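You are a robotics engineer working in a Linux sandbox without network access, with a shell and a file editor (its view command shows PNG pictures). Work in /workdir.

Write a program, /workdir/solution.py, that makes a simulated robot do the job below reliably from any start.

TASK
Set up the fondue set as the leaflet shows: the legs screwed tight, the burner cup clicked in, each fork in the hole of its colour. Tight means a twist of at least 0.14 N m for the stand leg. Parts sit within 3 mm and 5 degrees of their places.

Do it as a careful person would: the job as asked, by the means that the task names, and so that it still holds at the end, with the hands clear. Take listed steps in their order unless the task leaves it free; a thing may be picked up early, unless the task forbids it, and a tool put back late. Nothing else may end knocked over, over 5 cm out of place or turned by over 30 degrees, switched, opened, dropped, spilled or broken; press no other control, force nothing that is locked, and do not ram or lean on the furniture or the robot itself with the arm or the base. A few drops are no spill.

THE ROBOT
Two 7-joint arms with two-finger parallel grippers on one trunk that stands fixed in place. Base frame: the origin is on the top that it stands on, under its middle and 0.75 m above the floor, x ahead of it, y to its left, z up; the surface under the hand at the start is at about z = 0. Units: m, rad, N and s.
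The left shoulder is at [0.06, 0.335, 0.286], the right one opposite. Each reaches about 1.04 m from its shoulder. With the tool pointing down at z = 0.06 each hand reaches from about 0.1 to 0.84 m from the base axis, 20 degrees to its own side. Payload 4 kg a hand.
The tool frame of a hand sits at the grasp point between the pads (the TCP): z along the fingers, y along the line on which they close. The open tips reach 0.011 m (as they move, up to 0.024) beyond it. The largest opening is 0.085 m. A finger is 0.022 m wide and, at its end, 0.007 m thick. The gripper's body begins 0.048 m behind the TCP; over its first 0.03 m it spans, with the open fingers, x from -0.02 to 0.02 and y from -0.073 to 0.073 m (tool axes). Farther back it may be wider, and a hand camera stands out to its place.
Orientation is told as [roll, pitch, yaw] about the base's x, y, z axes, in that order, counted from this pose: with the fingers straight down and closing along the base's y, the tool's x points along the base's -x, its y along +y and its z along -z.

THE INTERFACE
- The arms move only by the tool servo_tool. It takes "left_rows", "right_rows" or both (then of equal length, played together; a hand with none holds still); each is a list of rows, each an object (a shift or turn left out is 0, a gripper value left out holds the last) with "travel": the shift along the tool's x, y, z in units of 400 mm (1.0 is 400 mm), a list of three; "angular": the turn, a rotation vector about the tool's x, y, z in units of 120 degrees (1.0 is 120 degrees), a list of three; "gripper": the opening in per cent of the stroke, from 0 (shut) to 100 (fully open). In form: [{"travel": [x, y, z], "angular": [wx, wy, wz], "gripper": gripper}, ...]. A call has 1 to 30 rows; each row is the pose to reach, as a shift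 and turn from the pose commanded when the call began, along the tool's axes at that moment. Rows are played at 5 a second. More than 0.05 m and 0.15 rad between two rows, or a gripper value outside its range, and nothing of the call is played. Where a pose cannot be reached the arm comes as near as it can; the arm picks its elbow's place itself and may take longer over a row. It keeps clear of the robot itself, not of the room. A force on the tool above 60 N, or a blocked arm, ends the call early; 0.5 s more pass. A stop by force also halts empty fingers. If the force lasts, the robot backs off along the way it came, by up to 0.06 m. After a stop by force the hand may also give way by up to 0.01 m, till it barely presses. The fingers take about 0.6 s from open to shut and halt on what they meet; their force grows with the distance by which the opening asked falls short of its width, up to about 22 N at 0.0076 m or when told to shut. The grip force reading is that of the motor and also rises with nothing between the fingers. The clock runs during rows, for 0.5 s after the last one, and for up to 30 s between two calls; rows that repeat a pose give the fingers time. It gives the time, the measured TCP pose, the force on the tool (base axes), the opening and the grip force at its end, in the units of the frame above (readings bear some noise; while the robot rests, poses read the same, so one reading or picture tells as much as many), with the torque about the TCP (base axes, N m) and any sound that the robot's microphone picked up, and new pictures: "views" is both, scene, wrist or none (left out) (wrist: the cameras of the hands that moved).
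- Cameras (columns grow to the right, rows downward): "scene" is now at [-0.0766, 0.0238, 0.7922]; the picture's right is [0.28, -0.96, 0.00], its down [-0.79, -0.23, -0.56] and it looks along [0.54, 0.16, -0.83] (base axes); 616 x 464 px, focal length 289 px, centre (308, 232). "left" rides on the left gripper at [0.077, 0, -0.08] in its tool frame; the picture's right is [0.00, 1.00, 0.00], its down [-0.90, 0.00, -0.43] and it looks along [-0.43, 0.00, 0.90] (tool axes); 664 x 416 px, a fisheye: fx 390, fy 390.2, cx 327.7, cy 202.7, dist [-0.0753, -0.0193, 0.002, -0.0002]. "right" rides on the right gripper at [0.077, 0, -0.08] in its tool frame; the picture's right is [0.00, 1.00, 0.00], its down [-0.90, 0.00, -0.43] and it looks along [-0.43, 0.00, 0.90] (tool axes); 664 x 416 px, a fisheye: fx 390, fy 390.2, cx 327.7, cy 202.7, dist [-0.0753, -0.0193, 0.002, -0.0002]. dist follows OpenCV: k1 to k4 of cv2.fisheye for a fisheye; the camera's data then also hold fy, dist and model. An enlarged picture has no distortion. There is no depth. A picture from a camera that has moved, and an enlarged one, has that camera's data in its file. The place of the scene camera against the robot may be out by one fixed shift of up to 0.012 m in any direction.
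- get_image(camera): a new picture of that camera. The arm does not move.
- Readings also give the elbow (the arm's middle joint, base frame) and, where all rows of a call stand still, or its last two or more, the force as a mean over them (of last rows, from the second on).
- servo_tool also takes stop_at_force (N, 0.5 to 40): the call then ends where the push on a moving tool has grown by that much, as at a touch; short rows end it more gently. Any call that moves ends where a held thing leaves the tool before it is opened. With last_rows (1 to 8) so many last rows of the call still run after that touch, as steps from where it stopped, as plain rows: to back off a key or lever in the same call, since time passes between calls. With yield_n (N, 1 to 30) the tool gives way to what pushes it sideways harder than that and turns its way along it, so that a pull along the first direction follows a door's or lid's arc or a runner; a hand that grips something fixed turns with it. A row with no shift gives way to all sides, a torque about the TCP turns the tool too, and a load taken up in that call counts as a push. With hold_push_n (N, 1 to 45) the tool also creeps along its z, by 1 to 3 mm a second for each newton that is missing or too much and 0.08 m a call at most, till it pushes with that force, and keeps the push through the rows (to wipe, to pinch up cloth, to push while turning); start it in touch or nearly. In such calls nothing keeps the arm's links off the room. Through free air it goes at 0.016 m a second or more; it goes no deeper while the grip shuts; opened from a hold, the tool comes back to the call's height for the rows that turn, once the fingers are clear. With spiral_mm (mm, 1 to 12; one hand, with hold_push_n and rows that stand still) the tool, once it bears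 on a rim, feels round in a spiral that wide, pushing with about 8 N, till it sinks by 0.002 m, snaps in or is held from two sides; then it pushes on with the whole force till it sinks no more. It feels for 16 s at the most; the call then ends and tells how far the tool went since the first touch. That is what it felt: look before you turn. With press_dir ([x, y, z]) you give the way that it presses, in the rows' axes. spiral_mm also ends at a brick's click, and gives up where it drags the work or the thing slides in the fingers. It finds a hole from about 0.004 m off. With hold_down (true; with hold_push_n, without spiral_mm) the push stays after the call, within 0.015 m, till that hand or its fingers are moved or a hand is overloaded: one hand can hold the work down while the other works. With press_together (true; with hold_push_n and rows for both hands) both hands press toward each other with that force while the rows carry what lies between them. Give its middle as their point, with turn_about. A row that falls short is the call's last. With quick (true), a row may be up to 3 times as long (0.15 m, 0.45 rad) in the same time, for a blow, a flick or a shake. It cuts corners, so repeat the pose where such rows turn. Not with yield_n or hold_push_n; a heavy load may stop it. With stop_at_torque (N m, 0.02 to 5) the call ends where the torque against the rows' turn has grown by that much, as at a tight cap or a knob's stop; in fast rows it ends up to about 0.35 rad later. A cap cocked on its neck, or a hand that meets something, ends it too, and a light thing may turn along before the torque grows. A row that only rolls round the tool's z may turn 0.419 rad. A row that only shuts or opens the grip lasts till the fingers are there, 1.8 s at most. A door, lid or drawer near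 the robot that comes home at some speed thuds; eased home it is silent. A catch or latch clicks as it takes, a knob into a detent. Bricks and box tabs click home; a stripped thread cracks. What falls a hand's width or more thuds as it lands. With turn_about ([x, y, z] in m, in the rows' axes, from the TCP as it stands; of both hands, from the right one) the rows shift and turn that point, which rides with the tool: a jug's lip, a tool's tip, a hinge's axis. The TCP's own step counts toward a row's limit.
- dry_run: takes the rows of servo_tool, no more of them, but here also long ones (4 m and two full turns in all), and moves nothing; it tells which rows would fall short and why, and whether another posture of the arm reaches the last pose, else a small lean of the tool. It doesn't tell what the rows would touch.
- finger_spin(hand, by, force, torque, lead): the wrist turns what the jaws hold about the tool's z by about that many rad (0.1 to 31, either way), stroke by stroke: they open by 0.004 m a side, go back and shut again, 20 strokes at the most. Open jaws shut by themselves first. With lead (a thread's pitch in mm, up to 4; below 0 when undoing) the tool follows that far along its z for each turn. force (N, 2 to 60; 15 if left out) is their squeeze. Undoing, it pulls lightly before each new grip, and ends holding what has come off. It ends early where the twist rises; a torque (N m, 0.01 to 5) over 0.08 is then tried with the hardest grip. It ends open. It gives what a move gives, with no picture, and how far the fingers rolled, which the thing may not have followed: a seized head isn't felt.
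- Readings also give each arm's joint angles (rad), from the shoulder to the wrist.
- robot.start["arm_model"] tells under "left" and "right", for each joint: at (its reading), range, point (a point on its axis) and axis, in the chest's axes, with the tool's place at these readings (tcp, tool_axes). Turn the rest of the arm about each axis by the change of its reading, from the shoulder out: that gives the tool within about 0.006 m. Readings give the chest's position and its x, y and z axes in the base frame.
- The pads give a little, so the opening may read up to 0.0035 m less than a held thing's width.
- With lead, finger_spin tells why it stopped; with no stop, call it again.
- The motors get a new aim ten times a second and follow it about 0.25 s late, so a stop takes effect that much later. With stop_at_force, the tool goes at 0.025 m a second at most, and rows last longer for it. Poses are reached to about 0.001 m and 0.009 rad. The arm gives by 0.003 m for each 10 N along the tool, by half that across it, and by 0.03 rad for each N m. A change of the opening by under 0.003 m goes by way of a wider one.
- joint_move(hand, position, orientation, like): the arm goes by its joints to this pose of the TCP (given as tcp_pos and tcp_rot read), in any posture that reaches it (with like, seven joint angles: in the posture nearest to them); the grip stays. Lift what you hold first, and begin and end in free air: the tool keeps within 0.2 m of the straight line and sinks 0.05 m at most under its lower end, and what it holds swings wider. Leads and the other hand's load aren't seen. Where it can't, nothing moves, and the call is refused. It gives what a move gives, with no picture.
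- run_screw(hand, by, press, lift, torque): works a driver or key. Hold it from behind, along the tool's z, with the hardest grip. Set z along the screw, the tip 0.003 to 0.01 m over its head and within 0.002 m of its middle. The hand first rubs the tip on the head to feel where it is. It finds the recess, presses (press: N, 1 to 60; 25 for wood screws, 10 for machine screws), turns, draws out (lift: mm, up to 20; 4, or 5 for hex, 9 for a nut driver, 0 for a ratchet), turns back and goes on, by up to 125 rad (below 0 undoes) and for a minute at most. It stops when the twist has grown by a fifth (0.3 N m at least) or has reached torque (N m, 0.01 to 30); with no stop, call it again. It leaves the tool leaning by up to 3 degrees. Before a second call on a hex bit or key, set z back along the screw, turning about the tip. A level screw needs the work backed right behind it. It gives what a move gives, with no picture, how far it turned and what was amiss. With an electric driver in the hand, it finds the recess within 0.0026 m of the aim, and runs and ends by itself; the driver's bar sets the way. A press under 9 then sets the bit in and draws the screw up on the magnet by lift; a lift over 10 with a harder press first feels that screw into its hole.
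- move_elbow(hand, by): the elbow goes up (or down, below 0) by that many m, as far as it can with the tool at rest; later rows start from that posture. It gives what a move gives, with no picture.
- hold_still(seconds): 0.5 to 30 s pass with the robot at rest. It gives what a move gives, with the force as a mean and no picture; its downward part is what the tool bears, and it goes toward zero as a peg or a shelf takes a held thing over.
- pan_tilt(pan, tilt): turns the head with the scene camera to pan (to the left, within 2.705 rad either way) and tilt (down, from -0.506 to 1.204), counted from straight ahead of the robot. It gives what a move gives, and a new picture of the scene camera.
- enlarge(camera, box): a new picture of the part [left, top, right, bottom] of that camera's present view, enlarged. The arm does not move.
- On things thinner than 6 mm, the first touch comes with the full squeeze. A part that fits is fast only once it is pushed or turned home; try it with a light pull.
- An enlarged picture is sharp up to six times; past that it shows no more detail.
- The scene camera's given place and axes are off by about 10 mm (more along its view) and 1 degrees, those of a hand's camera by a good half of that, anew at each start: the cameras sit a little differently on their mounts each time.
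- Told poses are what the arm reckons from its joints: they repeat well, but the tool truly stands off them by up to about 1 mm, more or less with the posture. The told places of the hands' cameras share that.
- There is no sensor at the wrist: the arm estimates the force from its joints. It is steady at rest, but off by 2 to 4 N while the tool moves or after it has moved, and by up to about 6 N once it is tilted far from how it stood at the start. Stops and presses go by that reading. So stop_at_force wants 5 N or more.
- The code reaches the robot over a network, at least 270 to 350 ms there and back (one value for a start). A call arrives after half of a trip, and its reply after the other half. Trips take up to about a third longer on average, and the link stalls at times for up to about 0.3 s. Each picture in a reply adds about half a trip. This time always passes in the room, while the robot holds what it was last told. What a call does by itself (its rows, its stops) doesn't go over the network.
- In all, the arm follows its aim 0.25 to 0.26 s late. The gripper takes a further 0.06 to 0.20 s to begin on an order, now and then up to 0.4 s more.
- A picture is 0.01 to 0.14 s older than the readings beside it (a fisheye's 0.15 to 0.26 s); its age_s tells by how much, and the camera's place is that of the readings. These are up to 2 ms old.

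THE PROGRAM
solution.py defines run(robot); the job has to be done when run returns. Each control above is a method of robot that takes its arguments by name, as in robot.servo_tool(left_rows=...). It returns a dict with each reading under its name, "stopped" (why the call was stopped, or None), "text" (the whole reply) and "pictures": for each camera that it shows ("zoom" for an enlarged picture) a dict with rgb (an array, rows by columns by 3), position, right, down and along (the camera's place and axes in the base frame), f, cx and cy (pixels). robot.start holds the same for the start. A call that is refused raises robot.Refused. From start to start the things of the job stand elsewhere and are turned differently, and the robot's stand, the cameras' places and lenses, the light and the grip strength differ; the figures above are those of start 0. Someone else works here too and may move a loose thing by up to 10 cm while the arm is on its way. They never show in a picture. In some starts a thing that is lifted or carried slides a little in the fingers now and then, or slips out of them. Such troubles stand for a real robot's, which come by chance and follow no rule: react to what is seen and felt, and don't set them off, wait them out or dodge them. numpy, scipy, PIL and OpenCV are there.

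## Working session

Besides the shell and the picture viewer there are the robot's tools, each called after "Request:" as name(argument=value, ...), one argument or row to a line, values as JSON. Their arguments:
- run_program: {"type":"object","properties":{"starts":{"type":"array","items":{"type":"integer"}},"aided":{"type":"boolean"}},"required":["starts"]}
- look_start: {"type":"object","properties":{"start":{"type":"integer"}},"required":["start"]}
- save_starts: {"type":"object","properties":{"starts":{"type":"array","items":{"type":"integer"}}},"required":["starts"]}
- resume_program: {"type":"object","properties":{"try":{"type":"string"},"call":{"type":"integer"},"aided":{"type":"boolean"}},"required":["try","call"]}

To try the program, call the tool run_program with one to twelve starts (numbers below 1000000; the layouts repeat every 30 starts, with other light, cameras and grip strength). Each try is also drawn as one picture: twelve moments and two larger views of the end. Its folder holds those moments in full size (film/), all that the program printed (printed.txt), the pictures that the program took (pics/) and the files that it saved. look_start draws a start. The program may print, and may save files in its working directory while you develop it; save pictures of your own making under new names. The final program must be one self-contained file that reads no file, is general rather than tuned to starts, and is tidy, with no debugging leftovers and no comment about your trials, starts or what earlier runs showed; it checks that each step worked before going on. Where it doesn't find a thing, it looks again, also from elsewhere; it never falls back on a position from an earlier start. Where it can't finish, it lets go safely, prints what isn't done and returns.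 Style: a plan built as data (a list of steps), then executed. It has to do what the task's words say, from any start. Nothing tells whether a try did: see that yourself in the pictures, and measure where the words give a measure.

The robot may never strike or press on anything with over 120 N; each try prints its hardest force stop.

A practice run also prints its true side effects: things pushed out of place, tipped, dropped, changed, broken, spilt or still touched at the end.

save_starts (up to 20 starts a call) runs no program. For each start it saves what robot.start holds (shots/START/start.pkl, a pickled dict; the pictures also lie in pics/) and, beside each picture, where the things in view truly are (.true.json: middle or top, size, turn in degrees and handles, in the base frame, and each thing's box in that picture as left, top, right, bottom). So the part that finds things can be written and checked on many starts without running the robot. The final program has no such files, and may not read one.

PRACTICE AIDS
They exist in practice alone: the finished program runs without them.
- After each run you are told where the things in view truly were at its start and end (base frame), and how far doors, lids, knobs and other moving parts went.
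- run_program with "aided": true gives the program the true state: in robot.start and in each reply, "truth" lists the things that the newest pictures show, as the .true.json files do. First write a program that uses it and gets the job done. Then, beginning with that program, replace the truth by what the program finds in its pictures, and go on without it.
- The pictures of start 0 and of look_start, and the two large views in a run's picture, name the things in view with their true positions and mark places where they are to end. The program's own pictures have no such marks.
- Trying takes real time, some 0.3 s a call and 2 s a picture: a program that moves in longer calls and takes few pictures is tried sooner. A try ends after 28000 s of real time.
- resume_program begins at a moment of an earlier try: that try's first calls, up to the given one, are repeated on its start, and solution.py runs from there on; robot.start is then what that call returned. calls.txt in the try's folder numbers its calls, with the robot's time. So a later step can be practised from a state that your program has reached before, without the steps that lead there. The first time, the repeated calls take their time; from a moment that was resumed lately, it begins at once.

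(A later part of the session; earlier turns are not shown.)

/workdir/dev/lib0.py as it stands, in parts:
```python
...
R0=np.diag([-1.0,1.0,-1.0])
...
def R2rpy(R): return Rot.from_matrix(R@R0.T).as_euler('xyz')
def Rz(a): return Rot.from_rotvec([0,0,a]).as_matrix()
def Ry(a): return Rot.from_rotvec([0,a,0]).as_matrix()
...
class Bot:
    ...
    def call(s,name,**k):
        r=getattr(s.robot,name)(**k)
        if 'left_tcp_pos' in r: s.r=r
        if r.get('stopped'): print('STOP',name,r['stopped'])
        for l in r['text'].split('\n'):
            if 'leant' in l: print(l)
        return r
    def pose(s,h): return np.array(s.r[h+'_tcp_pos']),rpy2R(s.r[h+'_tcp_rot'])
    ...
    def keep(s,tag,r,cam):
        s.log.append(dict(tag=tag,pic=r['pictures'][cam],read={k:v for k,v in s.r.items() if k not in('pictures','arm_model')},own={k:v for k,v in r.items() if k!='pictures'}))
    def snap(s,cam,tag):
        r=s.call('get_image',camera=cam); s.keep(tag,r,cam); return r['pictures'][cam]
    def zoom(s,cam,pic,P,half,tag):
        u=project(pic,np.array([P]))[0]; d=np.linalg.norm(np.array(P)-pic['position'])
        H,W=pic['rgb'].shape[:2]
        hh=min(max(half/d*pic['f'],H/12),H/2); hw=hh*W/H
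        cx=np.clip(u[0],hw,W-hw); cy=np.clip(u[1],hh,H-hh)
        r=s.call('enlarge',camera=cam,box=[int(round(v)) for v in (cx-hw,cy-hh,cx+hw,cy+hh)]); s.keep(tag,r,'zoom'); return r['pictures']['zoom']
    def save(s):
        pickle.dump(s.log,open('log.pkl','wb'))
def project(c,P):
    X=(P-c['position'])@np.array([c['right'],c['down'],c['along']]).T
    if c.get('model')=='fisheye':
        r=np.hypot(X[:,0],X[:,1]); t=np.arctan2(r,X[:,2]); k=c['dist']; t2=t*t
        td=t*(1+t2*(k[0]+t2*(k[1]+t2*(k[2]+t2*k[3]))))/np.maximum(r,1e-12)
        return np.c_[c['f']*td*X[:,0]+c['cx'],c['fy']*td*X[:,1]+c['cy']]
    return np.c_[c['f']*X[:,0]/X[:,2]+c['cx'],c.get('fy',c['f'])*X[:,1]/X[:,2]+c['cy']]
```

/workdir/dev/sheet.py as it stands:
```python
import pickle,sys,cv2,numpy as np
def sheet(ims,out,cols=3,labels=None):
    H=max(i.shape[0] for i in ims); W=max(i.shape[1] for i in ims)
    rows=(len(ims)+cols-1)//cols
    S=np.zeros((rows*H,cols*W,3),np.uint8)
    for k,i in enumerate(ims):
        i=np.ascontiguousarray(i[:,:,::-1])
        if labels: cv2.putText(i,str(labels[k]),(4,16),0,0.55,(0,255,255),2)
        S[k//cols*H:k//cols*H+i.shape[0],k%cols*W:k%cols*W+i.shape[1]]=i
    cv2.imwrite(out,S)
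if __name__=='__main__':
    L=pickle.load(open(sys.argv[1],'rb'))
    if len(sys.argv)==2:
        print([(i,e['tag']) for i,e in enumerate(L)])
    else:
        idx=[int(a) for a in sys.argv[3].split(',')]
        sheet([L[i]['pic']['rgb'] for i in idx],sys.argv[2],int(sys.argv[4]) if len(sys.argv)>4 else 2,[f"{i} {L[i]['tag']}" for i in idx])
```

View /workdir/v/a.png

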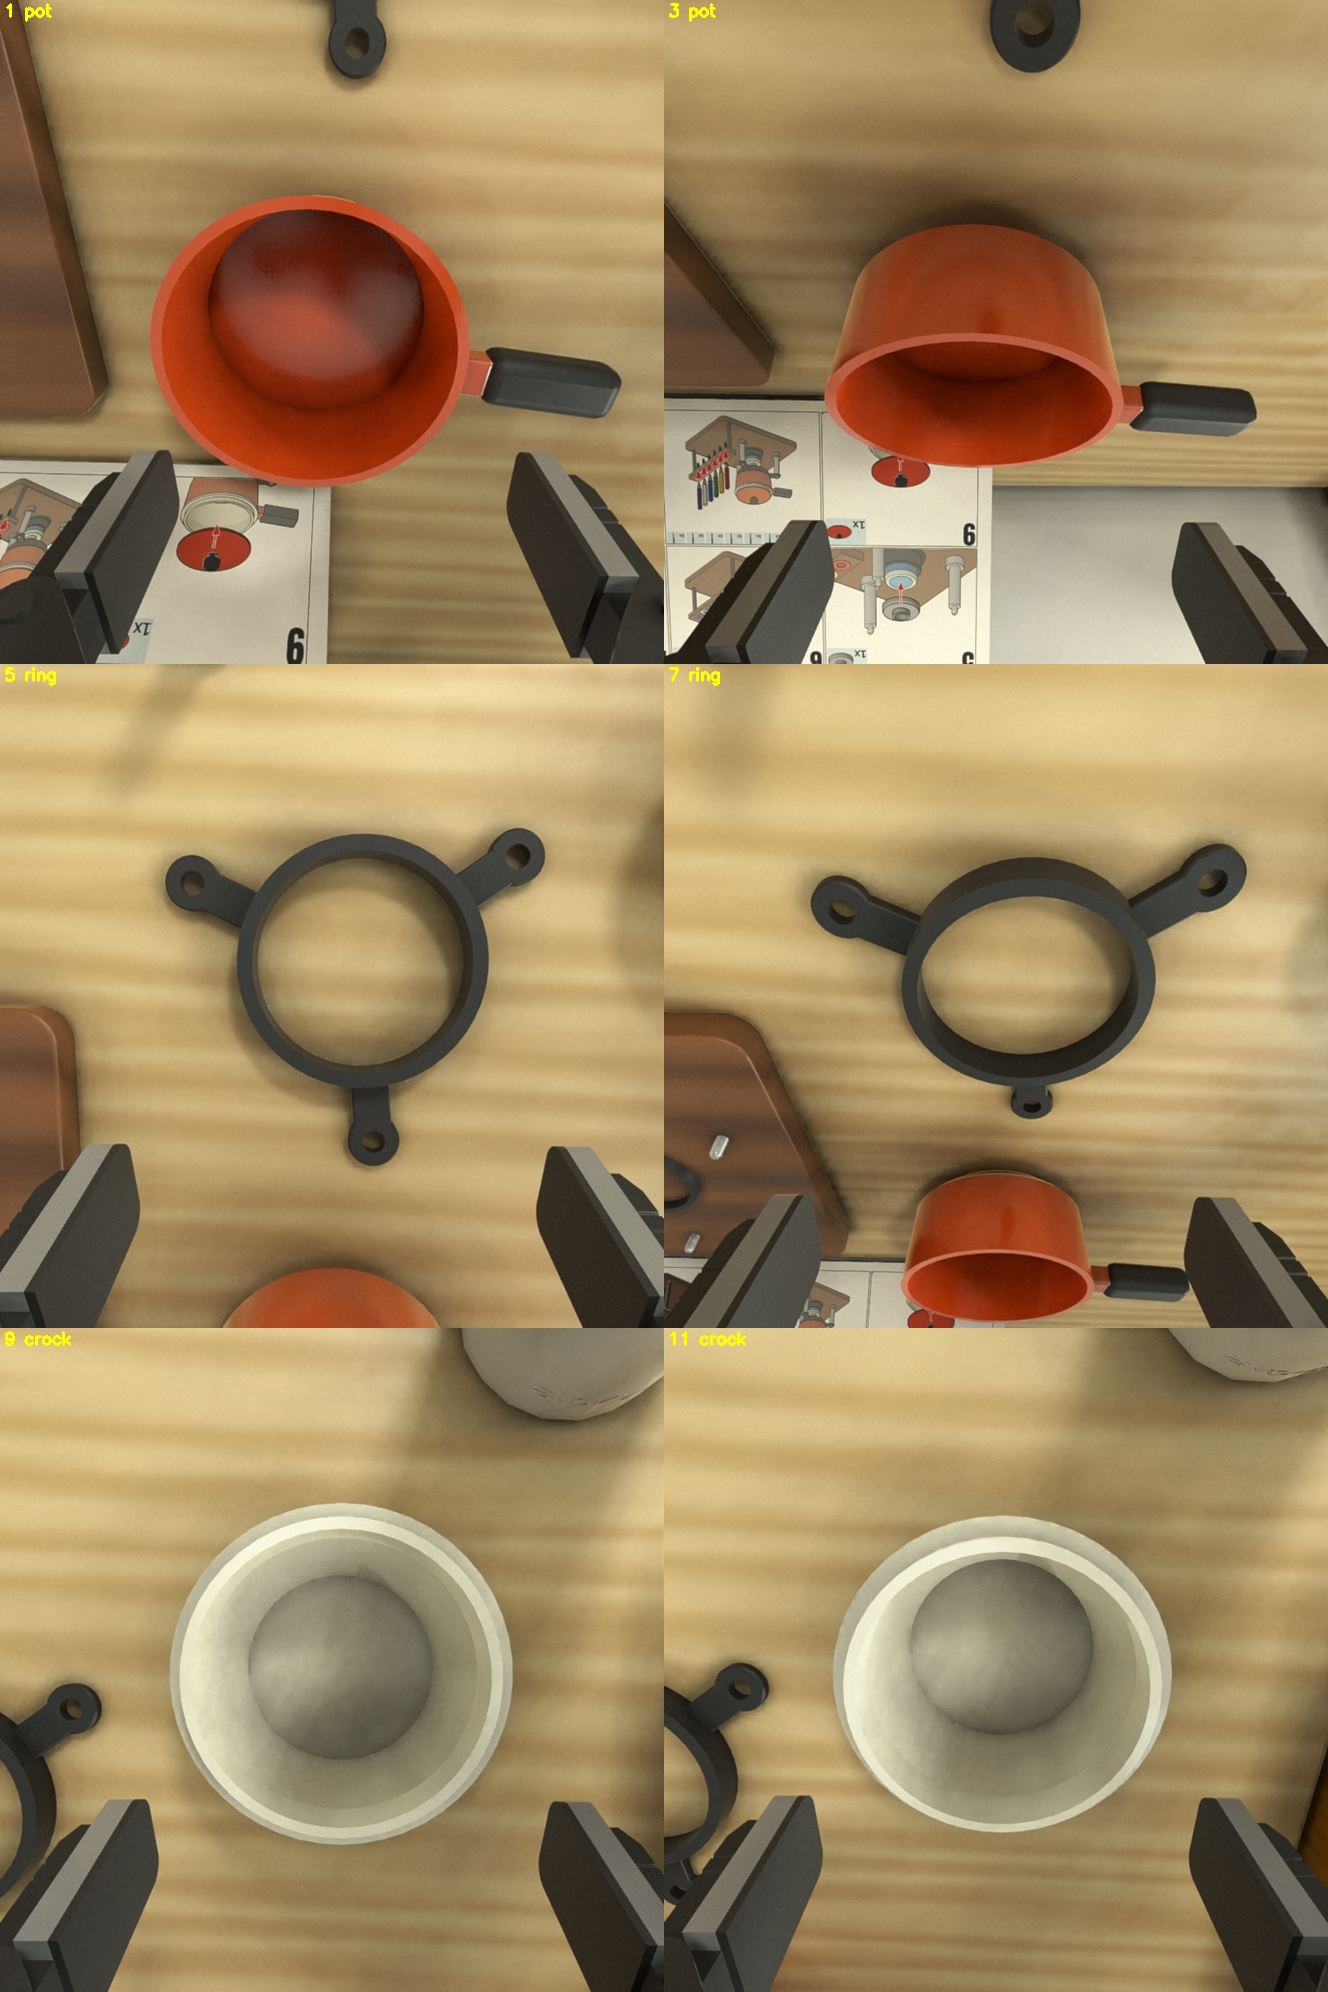

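View /workdir/v/b.png

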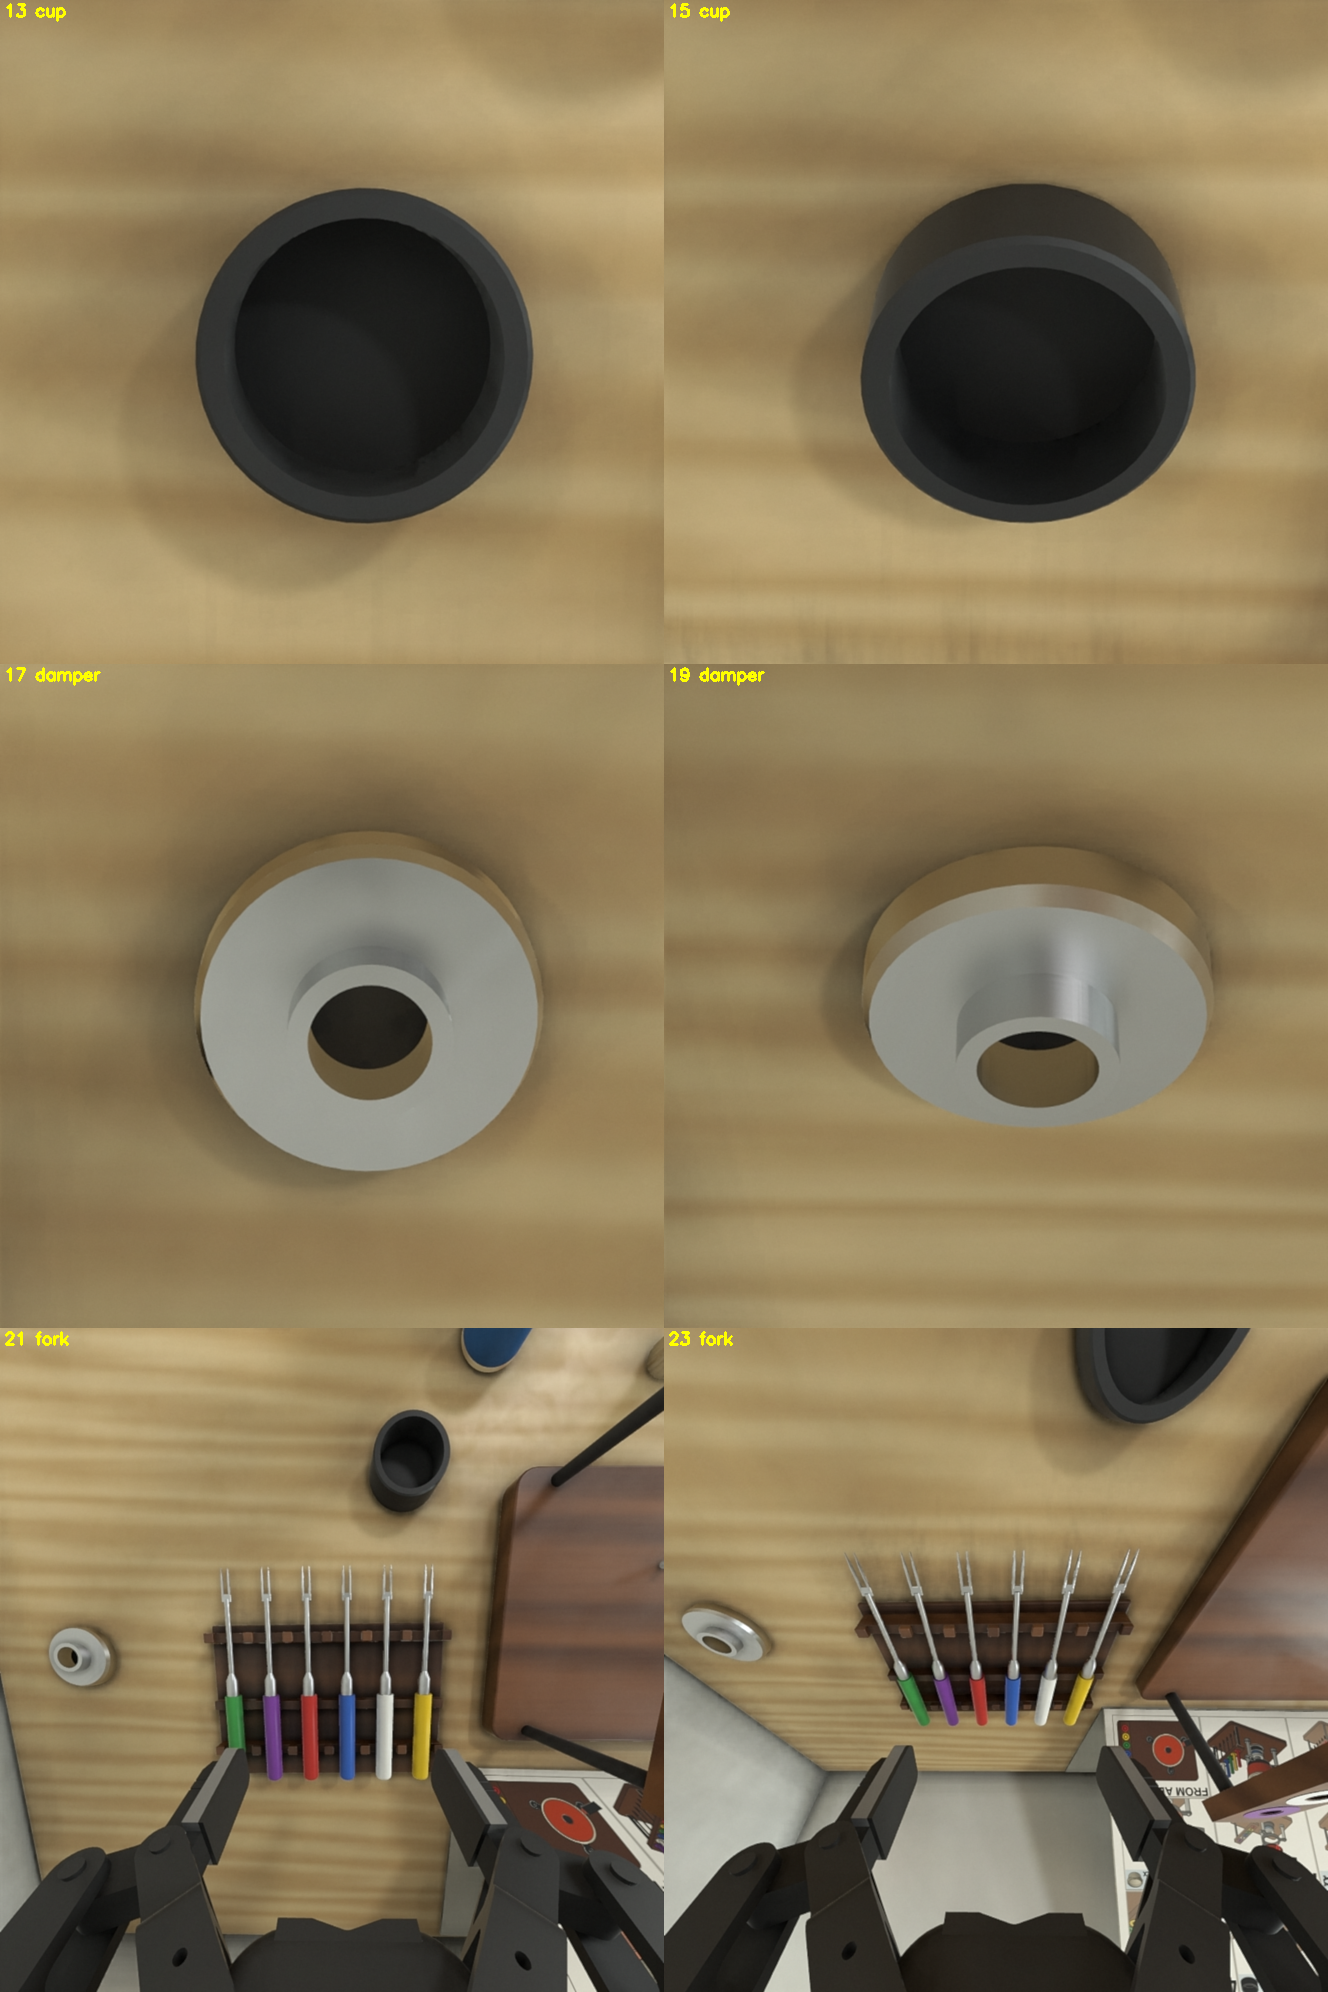

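View /workdir/v/c.png

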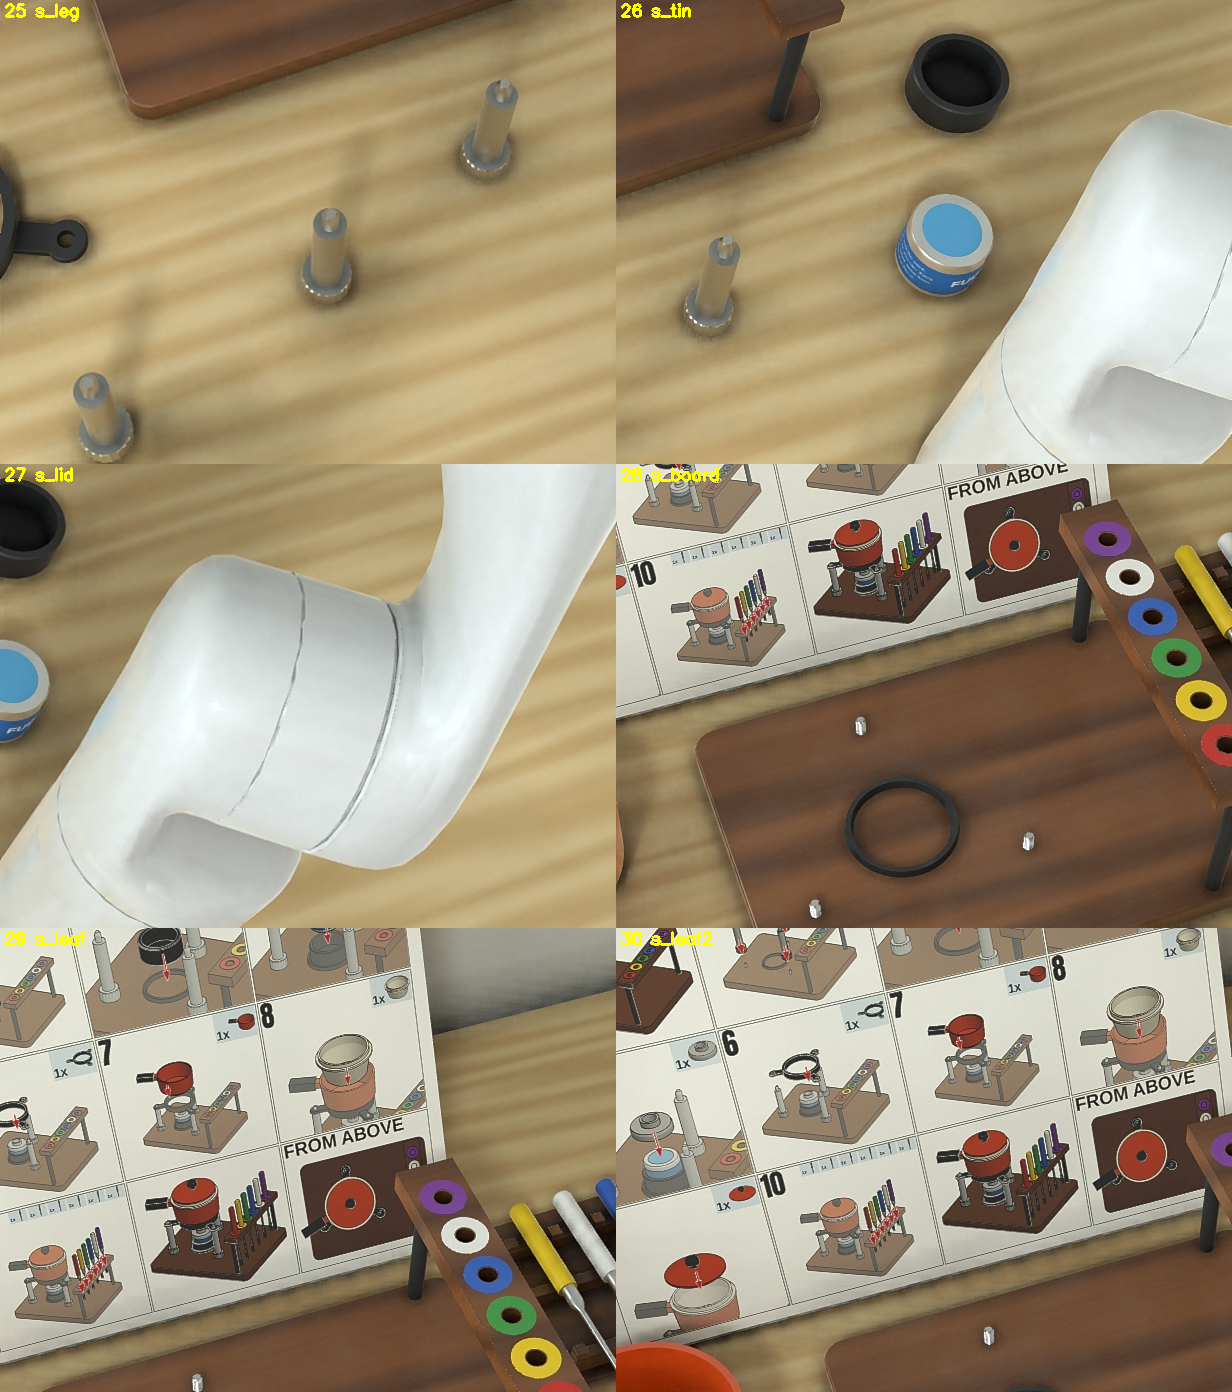

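View /workdir/v/d.png

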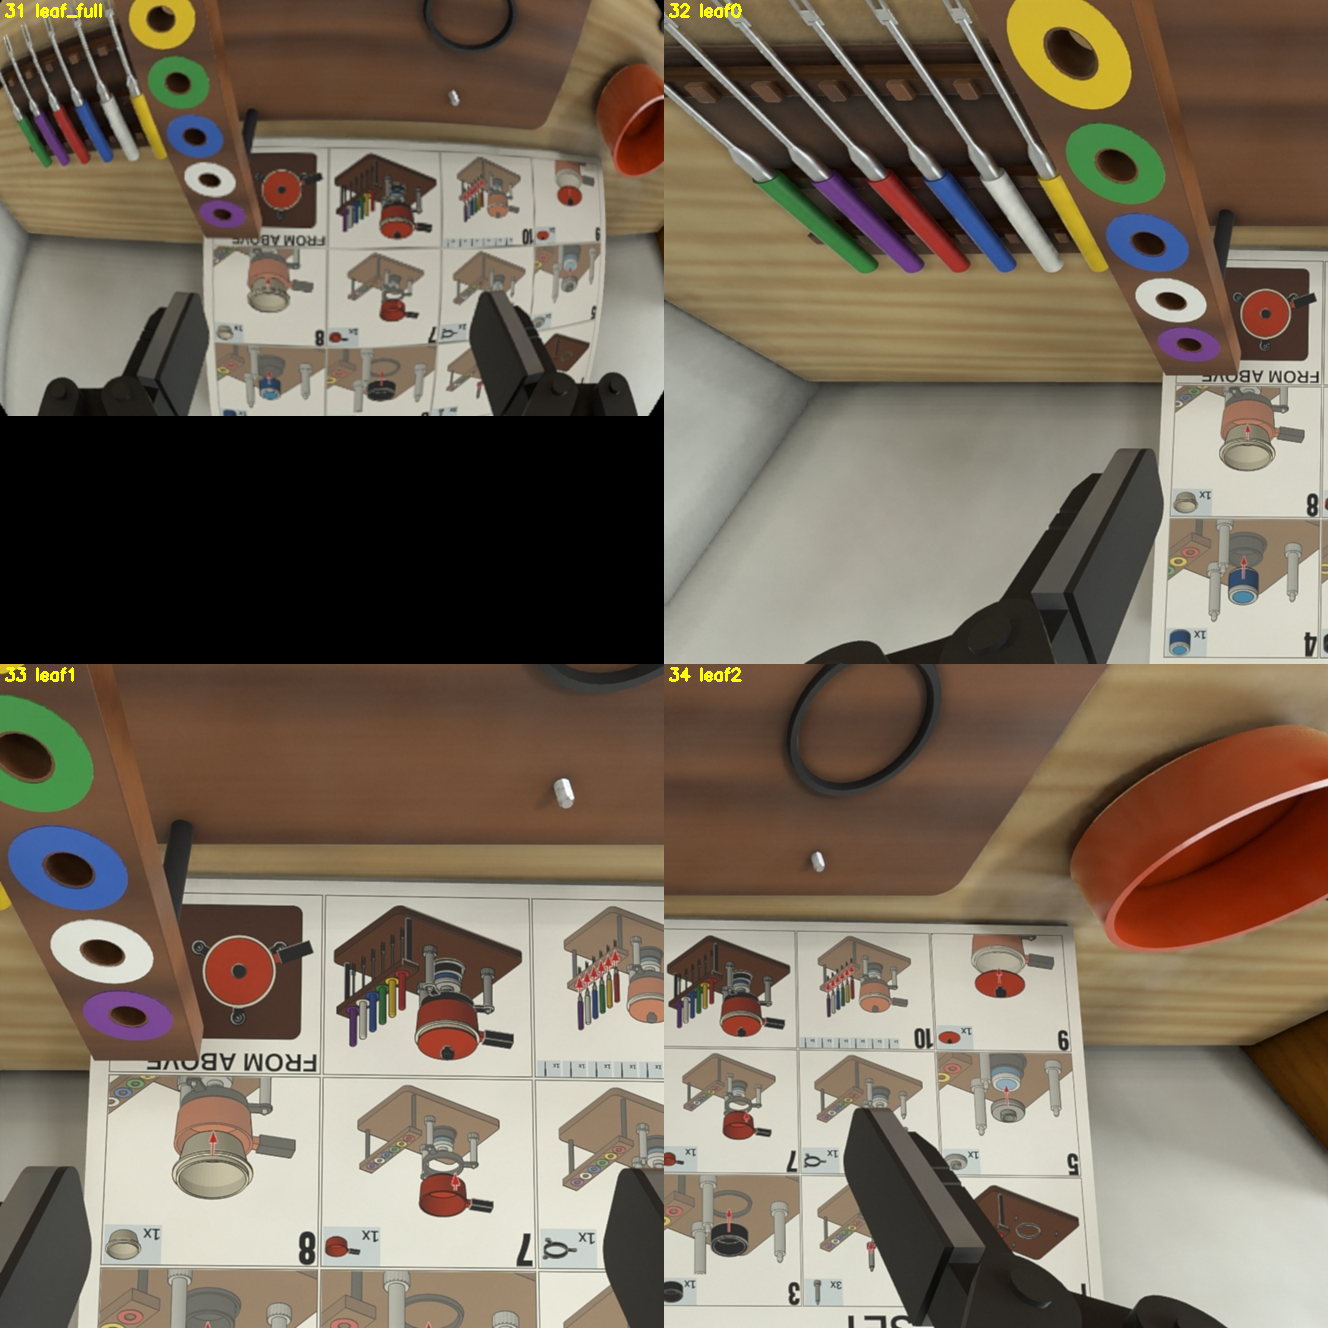

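```bash
cd /workdir
python3 - <<'EOF'
import pickle, numpy as np, cv2,sys
sys.path.insert(0,'dev')
from lib0 import *
ims=[]
for s in range(30):
    d=pickle.load(open(f'shots/{s}/start.pkl','rb'))
    c=d['pictures']['scene']
    res=0.005
    xs=np.arange(0.9,-0.3,-res); ys=np.arange(0.9,-1.0,-res)
    X,Y=np.meshgrid(xs,ys,indexing='ij')
    u=project(c,np.c_[X.ravel(),Y.ravel(),0*X.ravel()]).astype(np.float32).reshape(*X.shape,2)
    im=cv2.remap(c['rgb'],u[...,0],u[...,1],cv2.INTER_LINEAR)[:,:,::-1].copy()
    for v in (0.8,0.7,0.4,0): cv2.line(im,(0,int((0.9-v)/res)),(12,int((0.9-v)/res)),(0,255,0),1)
    for v in (0.5,0,-0.5,-0.6,-0.7,-0.8): cv2.line(im,(int((0.9-v)/res),0),(int((0.9-v)/res),12),(0,255,0),1)
    cv2.putText(im,str(s),(15,30),0,0.7,(0,0,255),2)
    ims.append(im)
cv2.imwrite('v/a.png',np.vstack([np.hstack(ims[i*5:i*5+5]) for i in range(6)]))
EOF
```

```text
(no output)
```

View /workdir/v/a.png

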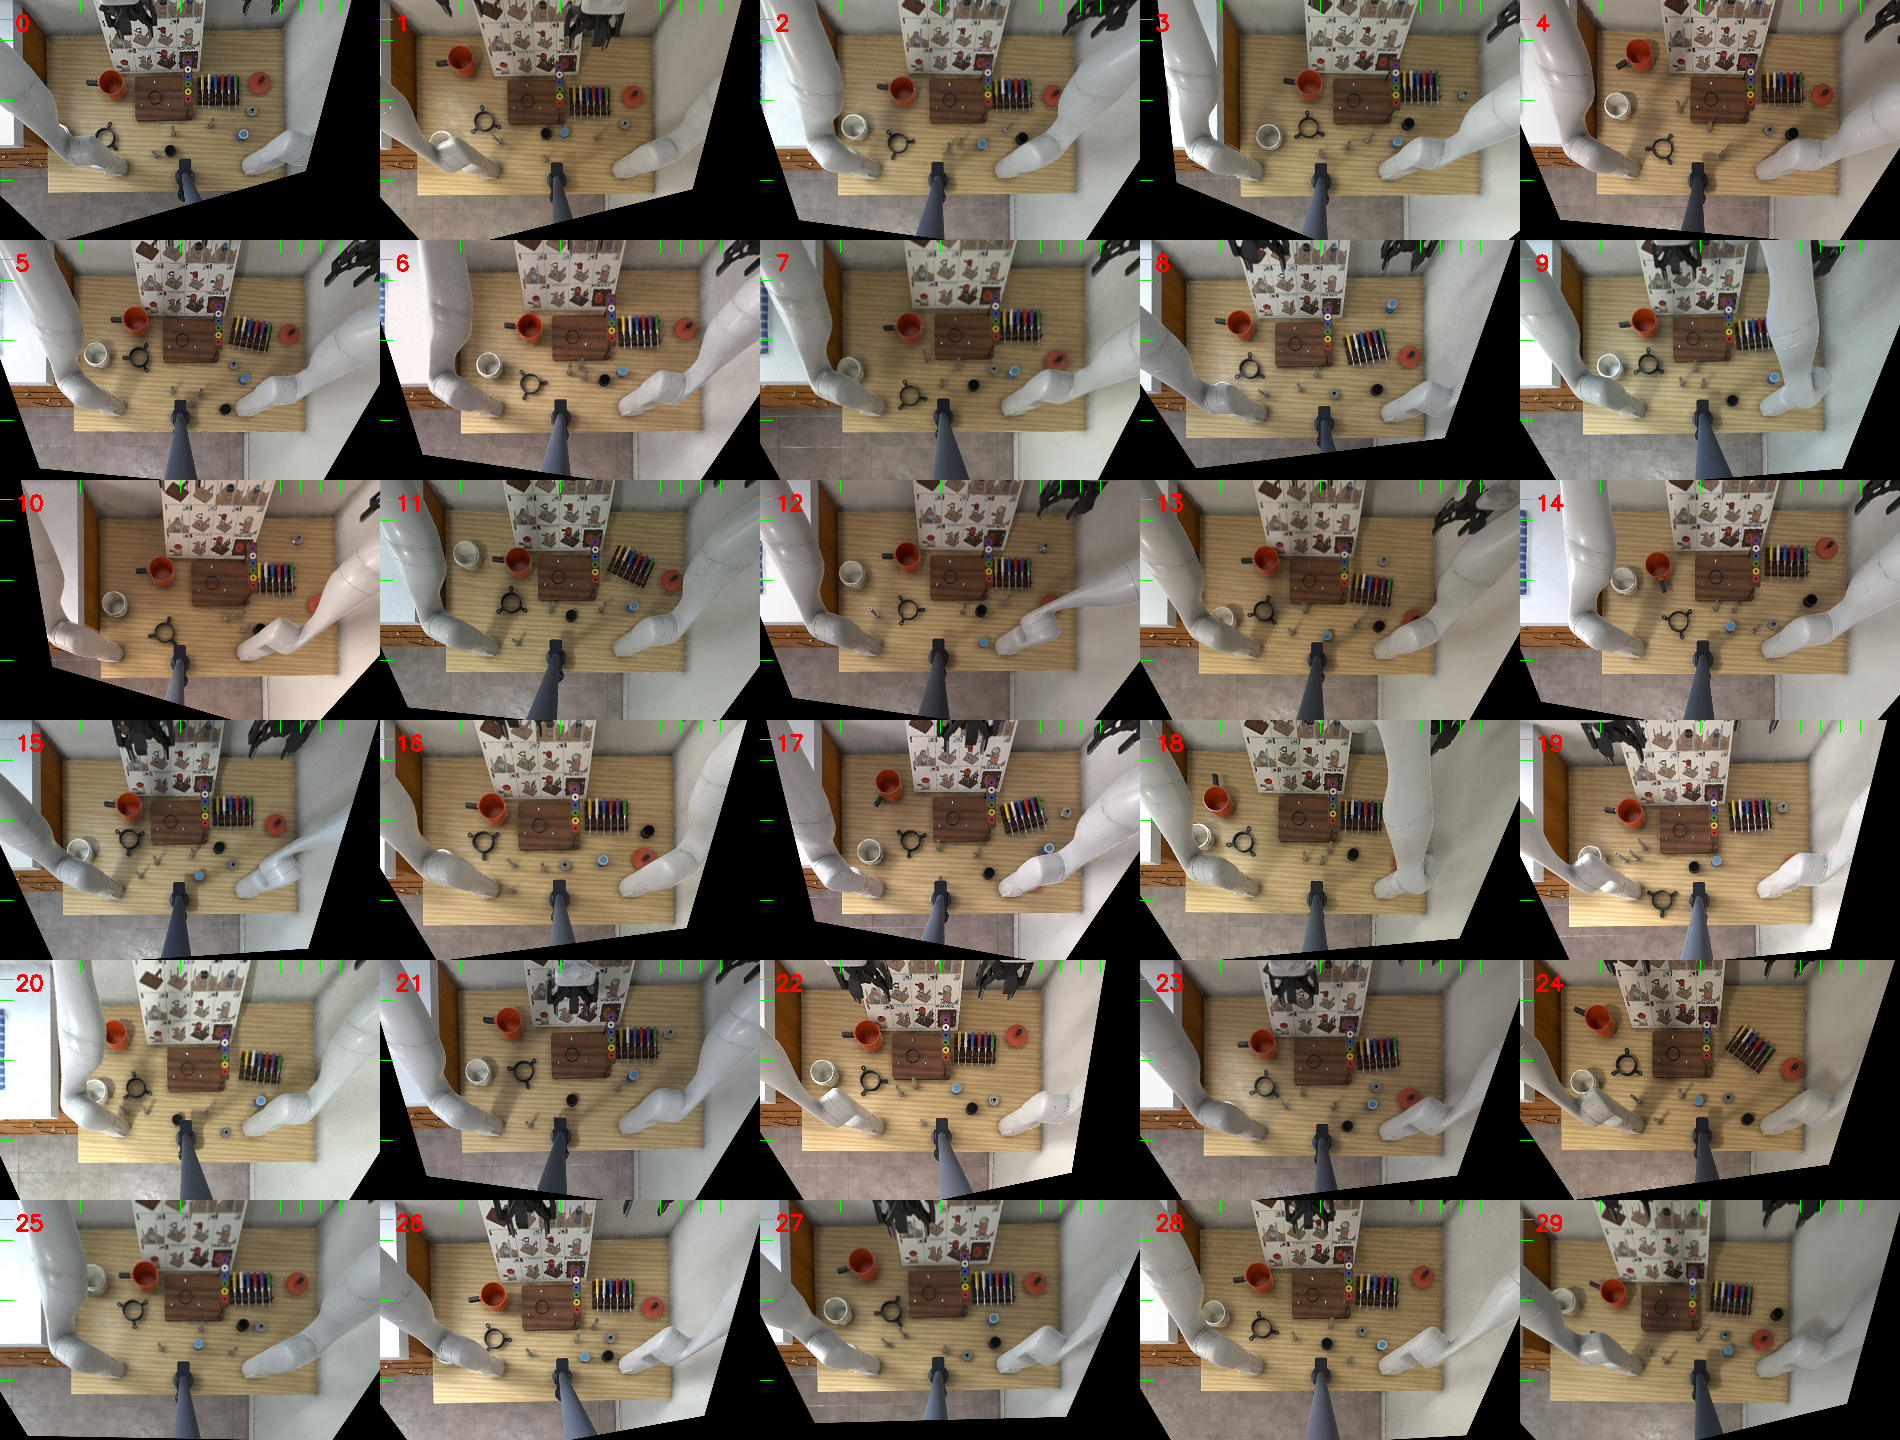

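```bash
cd /workdir; cat > dev/kin0.py <<'EOF'
def rot_about(axis, ang):
    ang=np.asarray(ang,float); a=np.asarray(axis,float); a=a/np.linalg.norm(a)
    K=np.array([[0,-a[2],a[1]],[a[2],0,-a[0]],[-a[1],a[0],0]])
    return np.eye(3)+np.sin(ang)[...,None,None]*K+(1-np.cos(ang))[...,None,None]*(K@K)
class Arm:
    def __init__(s,m,chest):
        s.lim=np.array(m['range']); s.pt=np.array(m['point'])+chest; s.ax=np.array(m['axis'])
        s.ax/=np.linalg.norm(s.ax,axis=1)[:,None]
        s.p=np.array(m['tcp'])+chest; s.R=np.array(m['tool_axes']).T
        P,A,p,R=s.fk(-np.array([m['at']]))
        s.pt,s.ax,s.p,s.R=P[0],A[0],p[0],R[0]
        s.sg=np.sign(s.ax.sum(1))
        s.L1=s.pt[3,2]-s.pt[1,2]; s.L2=s.pt[5,2]-s.pt[3,2]; s.L3=s.p[2]-s.pt[5,2]
    def fk(s,q):
        n=len(q); R=np.tile(np.eye(3),(n,1,1)); t=np.zeros((n,3)); P=[];A=[]
        for j in range(7):
            pj=R@s.pt[j]+t; P.append(pj); A.append(R@s.ax[j])
            R=R@rot_about(s.ax[j],q[:,j]); t=pj-R@s.pt[j]
        return np.stack(P,1),np.stack(A,1),R@s.p+t,R@s.R
    def step(s,q,p,R,damp=1e-5):
        P,A,pp,RR=s.fk(q)
        e=np.c_[p-pp,0.3*Rot.from_matrix(R@RR.transpose(0,2,1)).as_rotvec()]
        J=np.concatenate([np.cross(A,pp[:,None]-P),0.3*A],2).transpose(0,2,1)
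        dq=(J.transpose(0,2,1)@np.linalg.solve(J@J.transpose(0,2,1)+damp*np.eye(6),e[...,None]))[...,0]
        return q+dq,np.linalg.norm(e,axis=1)
    def ik(s,p,R,swivels):
        S=np.array([s.pt[0,0],s.pt[0,1],s.pt[1,2]]); W=p-s.L3*R[:,2]; d=np.linalg.norm(W-S); u=(W-S)/d
        c4=(d*d-s.L1**2-s.L2**2)/(2*s.L1*s.L2)
        if abs(c4)>1: return np.zeros((0,7))
        a=(d*d+s.L1**2-s.L2**2)/(2*d); h=np.sqrt(s.L1**2-a*a)
        up=np.array([0,0,1.])-u[2]*u; up/=np.linalg.norm(up); side=np.cross(u,up)
        out=[]
        for w in swivels:
            E=S+a*u+h*(np.cos(w)*up+np.sin(w)*side); e=(E-S)/s.L1; f=(W-E)/s.L2
            for k in (1,-1):
                q1=np.arctan2(k*e[1],k*e[0]); q2=k*np.arccos(e[2]); M=Rz(q1)@Ry(q2); g=M.T@f
                q3=np.arctan2(g[1],g[0]); q4=np.arccos(c4); M=M@Rz(q3)@Ry(q4); N=M.T@R@s.R.T
                for m in (1,-1):
                    out.append([q1,q2,q3,q4,np.arctan2(m*N[1,2],m*N[0,2]),m*np.arccos(np.clip(N[2,2],-1,1)),np.arctan2(m*N[2,1],-m*N[2,0])])
        q=np.array(out)*s.sg
        for i in range(4): q,e=s.step(q,p,R)
        q=(q+np.pi)%(2*np.pi)-np.pi
        return q[(e<1e-3)&np.all((q>s.lim[:,0]+0.02)&(q<s.lim[:,1]-0.02),1)]
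EOF
cat > dev/e2.py <<'EOF'
def run(robot):
    np.set_printoptions(precision=3,suppress=True,linewidth=200)
    b=Bot(robot)
    arms={h:Arm(robot.start['arm_model'][h],np.array(robot.start['chest position'])) for h in ('left','right')}
    def jm(h,p,R,sw=(0,)):
        q0=np.array(b.r[h+'_joint angles'])
        Q=arms[h].ik(np.array(p),R,np.array(sw))
        if len(Q)==0: print('noik',h,p); return False
        q=Q[np.argmin(np.abs(Q-q0).sum(1))]
        t=b.r['clock']
        try: r=b.call('joint_move',hand=h,position=list(map(float,p)),orientation=list(map(float,R2rpy(R))),like=list(map(float,q)))
        except robot.Refused as e: print('REFUSED',h,p,e,q0,q); return False
        q1=np.array(r[h+'_joint angles']); pp,RR=b.pose(h)
        fk=arms[h].fk(q1[None])
        print(h,'dt %.1f'%(r['clock']-t),'dq',q-q0,'qerr',q1-q,'perr',(pp-p)*1000,'rerr',Rot.from_matrix(RR@R.T).as_rotvec()*1000,'fk',(fk[2][0]-pp)*1000)
        return True
    def look(h,P,d,yaw,pitch,tag,half,sw=(0,)):
        R=Rz(yaw)@Ry(pitch)@R0
        cam=np.array(P)-d*(R@[-0.43,0,0.903]); p=cam-R@[0.077,0,-0.08]
        if not jm(h,p,R,sw): return
        b.call('hold_still',seconds=0.5)
        pic=b.snap(h,tag+'_full')
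        if half: b.zoom(h,pic,P,half,tag)
    B=np.array([0.395,-0.203,0.016])
    jm('left',[0.42,0.2,0.3],R0)
    for h in ('right','left'):
        for yaw,pitch,d,off in ((0,0.3,0.3,[0,-0.02,0.04]),(0.7,0.2,0.3,[0,-0.02,0.04]),(-0.7,0.2,0.3,[0,-0.02,0.04]),(0,0,0.3,[0,0.03,0.04]),(0,0.25,0.2,[0,0.04,0.0]),(0.3,-0.1,0.22,[0,0.04,0.0]),(0,0.2,0.17,[0,-0.1,0.11])):
            look(h,B+off,d,yaw,pitch,h+'_board',0.085 if d>0.25 else 0.06)
        if h=='right':
            jm(h,[0.38,-0.45,0.3],R0)
            look(h,[0.448,-0.49,0.022],0.2,0,0.3,'forks',0.065)
            look(h,[0.448,-0.49,0.022],0.2,1.2,0.1,'forks',0.065)
            jm(h,[0.38,-0.55,0.3],R0)
            look(h,[0.12,-0.528,0.02],0.22,-1.8,0.35,'lid',0.04)
            look(h,[0.12,-0.528,0.02],0.22,-2.4,0.7,'lid',0.04)
            look(h,[0.12,-0.528,0.02],0.22,-3.0,1.1,'lid',0.04)
            jm(h,[0.36,-0.55,0.3],R0)
    look('left',[0.204,-0.231,0.047],0.22,0,0.2,'leg',0.035)
    look('left',[0.204,-0.231,0.047],0.22,-0.8,-0.3,'leg',0.035)
    look('left',[0.204,-0.231,0.047],0.25,-1.5,-0.6,'leg',0.035)
    look('left',[0.19,-0.364,0.02],0.22,-1.5,0.0,'tin',0.025)
    look('left',[0.19,-0.364,0.02],0.25,-1.5,-0.5,'tin',0.025)
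    jm('left',[0.35,0.0,0.3],R0)
    jm('left',[0.35,0.0,0.3],Rz(-1.5)@R0)
    look('left',[0.0,0,0.2],0.4,-2.9,-0.6,'trunk',0)
    look('left',[0.0,0,0.3],0.45,-2.2,-0.8,'trunk',0)
    r=b.call('pan_tilt',pan=-0.35,tilt=0.8); pic=r['pictures']['scene']; b.keep('scene',r,'scene')
    for yaw,pitch in ((0,0),(1.3,0),(1.3,0.6)):
        jm('right',[0.42,-0.3,0.3],Rz(yaw)@Ry(pitch)@R0)
        b.zoom('scene',pic,[0.42,-0.3,0.39],0.13,'grip')
    for pan,tilt in ((1.0,0.4),(-1.0,0.4),(0,0.1)):
        r=b.call('pan_tilt',pan=pan,tilt=tilt); b.keep('room',r,'scene')
    b.save()
EOF
cat dev/lib0.py dev/kin0.py dev/e2.py > solution.py; python3 - <<'EOF'
exec(open('/workdir/solution.py').read())
np.set_printoptions(precision=4,suppress=True)
d=pickle.load(open('/workdir/shots/3/start.pkl','rb'))
for h in ('left','right'):
    a=Arm(d['arm_model'][h],np.array(d['chest position']))
    print(a.pt,a.sg,a.p,a.R,a.L1,a.L2,a.L3)
    print(a.ik(np.array(d[h+'_tcp_pos']),R0,[0,0.3]),d[h+'_joint angles'])
EOF
```

```text
[[0.0601 0.3301 0.1576]
 [0.0601 0.3355 0.2859]
 [0.0601 0.3418 0.4963]
 [0.06   0.3355 0.7067]
 [0.0601 0.3291 0.9152]
 [0.0601 0.3289 1.0211]
 [0.0601 0.3287 1.1886]] [-1.  1.  1.  1.  1.  1.  1.] [0.0602 0.3287 1.3306] [[-1.      0.      0.0001]
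 [-0.     -1.     -0.    ]
 [ 0.0001  0.0001  1.    ]] 0.4208360131140581 0.31438359150179895 0.3095001778323021
[[ 0.6344  0.747   0.      0.8458 -0.0001  1.5488  2.5071]
 [ 0.7875  0.7561  0.3911  0.8569 -0.2647  1.5678  2.6463]
 [ 0.7887  0.7562  0.3911  0.8566  2.8769 -1.5681 -0.4966]
 [-2.3959 -0.7653 -2.7509  0.8389 -0.267   1.5763  2.6831]
 [-2.3947 -0.7654 -2.7509  0.8386  2.8747 -1.5767 -0.4598]] [0.552, 0.759, -0.213, 0.838, 0.145, 1.555, 2.433]
[[ 0.0601 -0.3299  0.1576]
 [ 0.0601 -0.3353  0.2859]
 [ 0.0601 -0.3416  0.4964]
 [ 0.0601 -0.3353  0.7066]
 [ 0.06   -0.3289  0.9152]
 [ 0.06   -0.3287  1.021 ]
 [ 0.06   -0.3286  1.1885]] [ 1.  1. -1.  1. -1.  1. -1.] [ 0.06   -0.3285  1.3305] [[-1.     -0.0001  0.    ]
 [ 0.0001 -1.      0.0001]
 [ 0.      0.      1.    ]] 0.42074755597972485 0.31439905187420847 0.3095005748932518
[[-0.5668  0.0887  0.0016  1.6096 -0.0002  1.4433 -2.5732]
 [-1.5403  0.2593 -1.233   1.5837  0.2455  1.4732 -2.8479]
 [-1.5393  0.2588 -1.2335  1.5842 -2.8966 -1.4729  0.2923]
 [ 1.4485 -0.1805  1.8664  1.6374  0.1738  1.453  -2.7397]
 [ 1.4499 -0.18    1.8664  1.6377 -2.9684 -1.4527  0.4007]] [-0.176, 0.086, 0.433, 1.62, -0.035, 1.447, -2.531]
```

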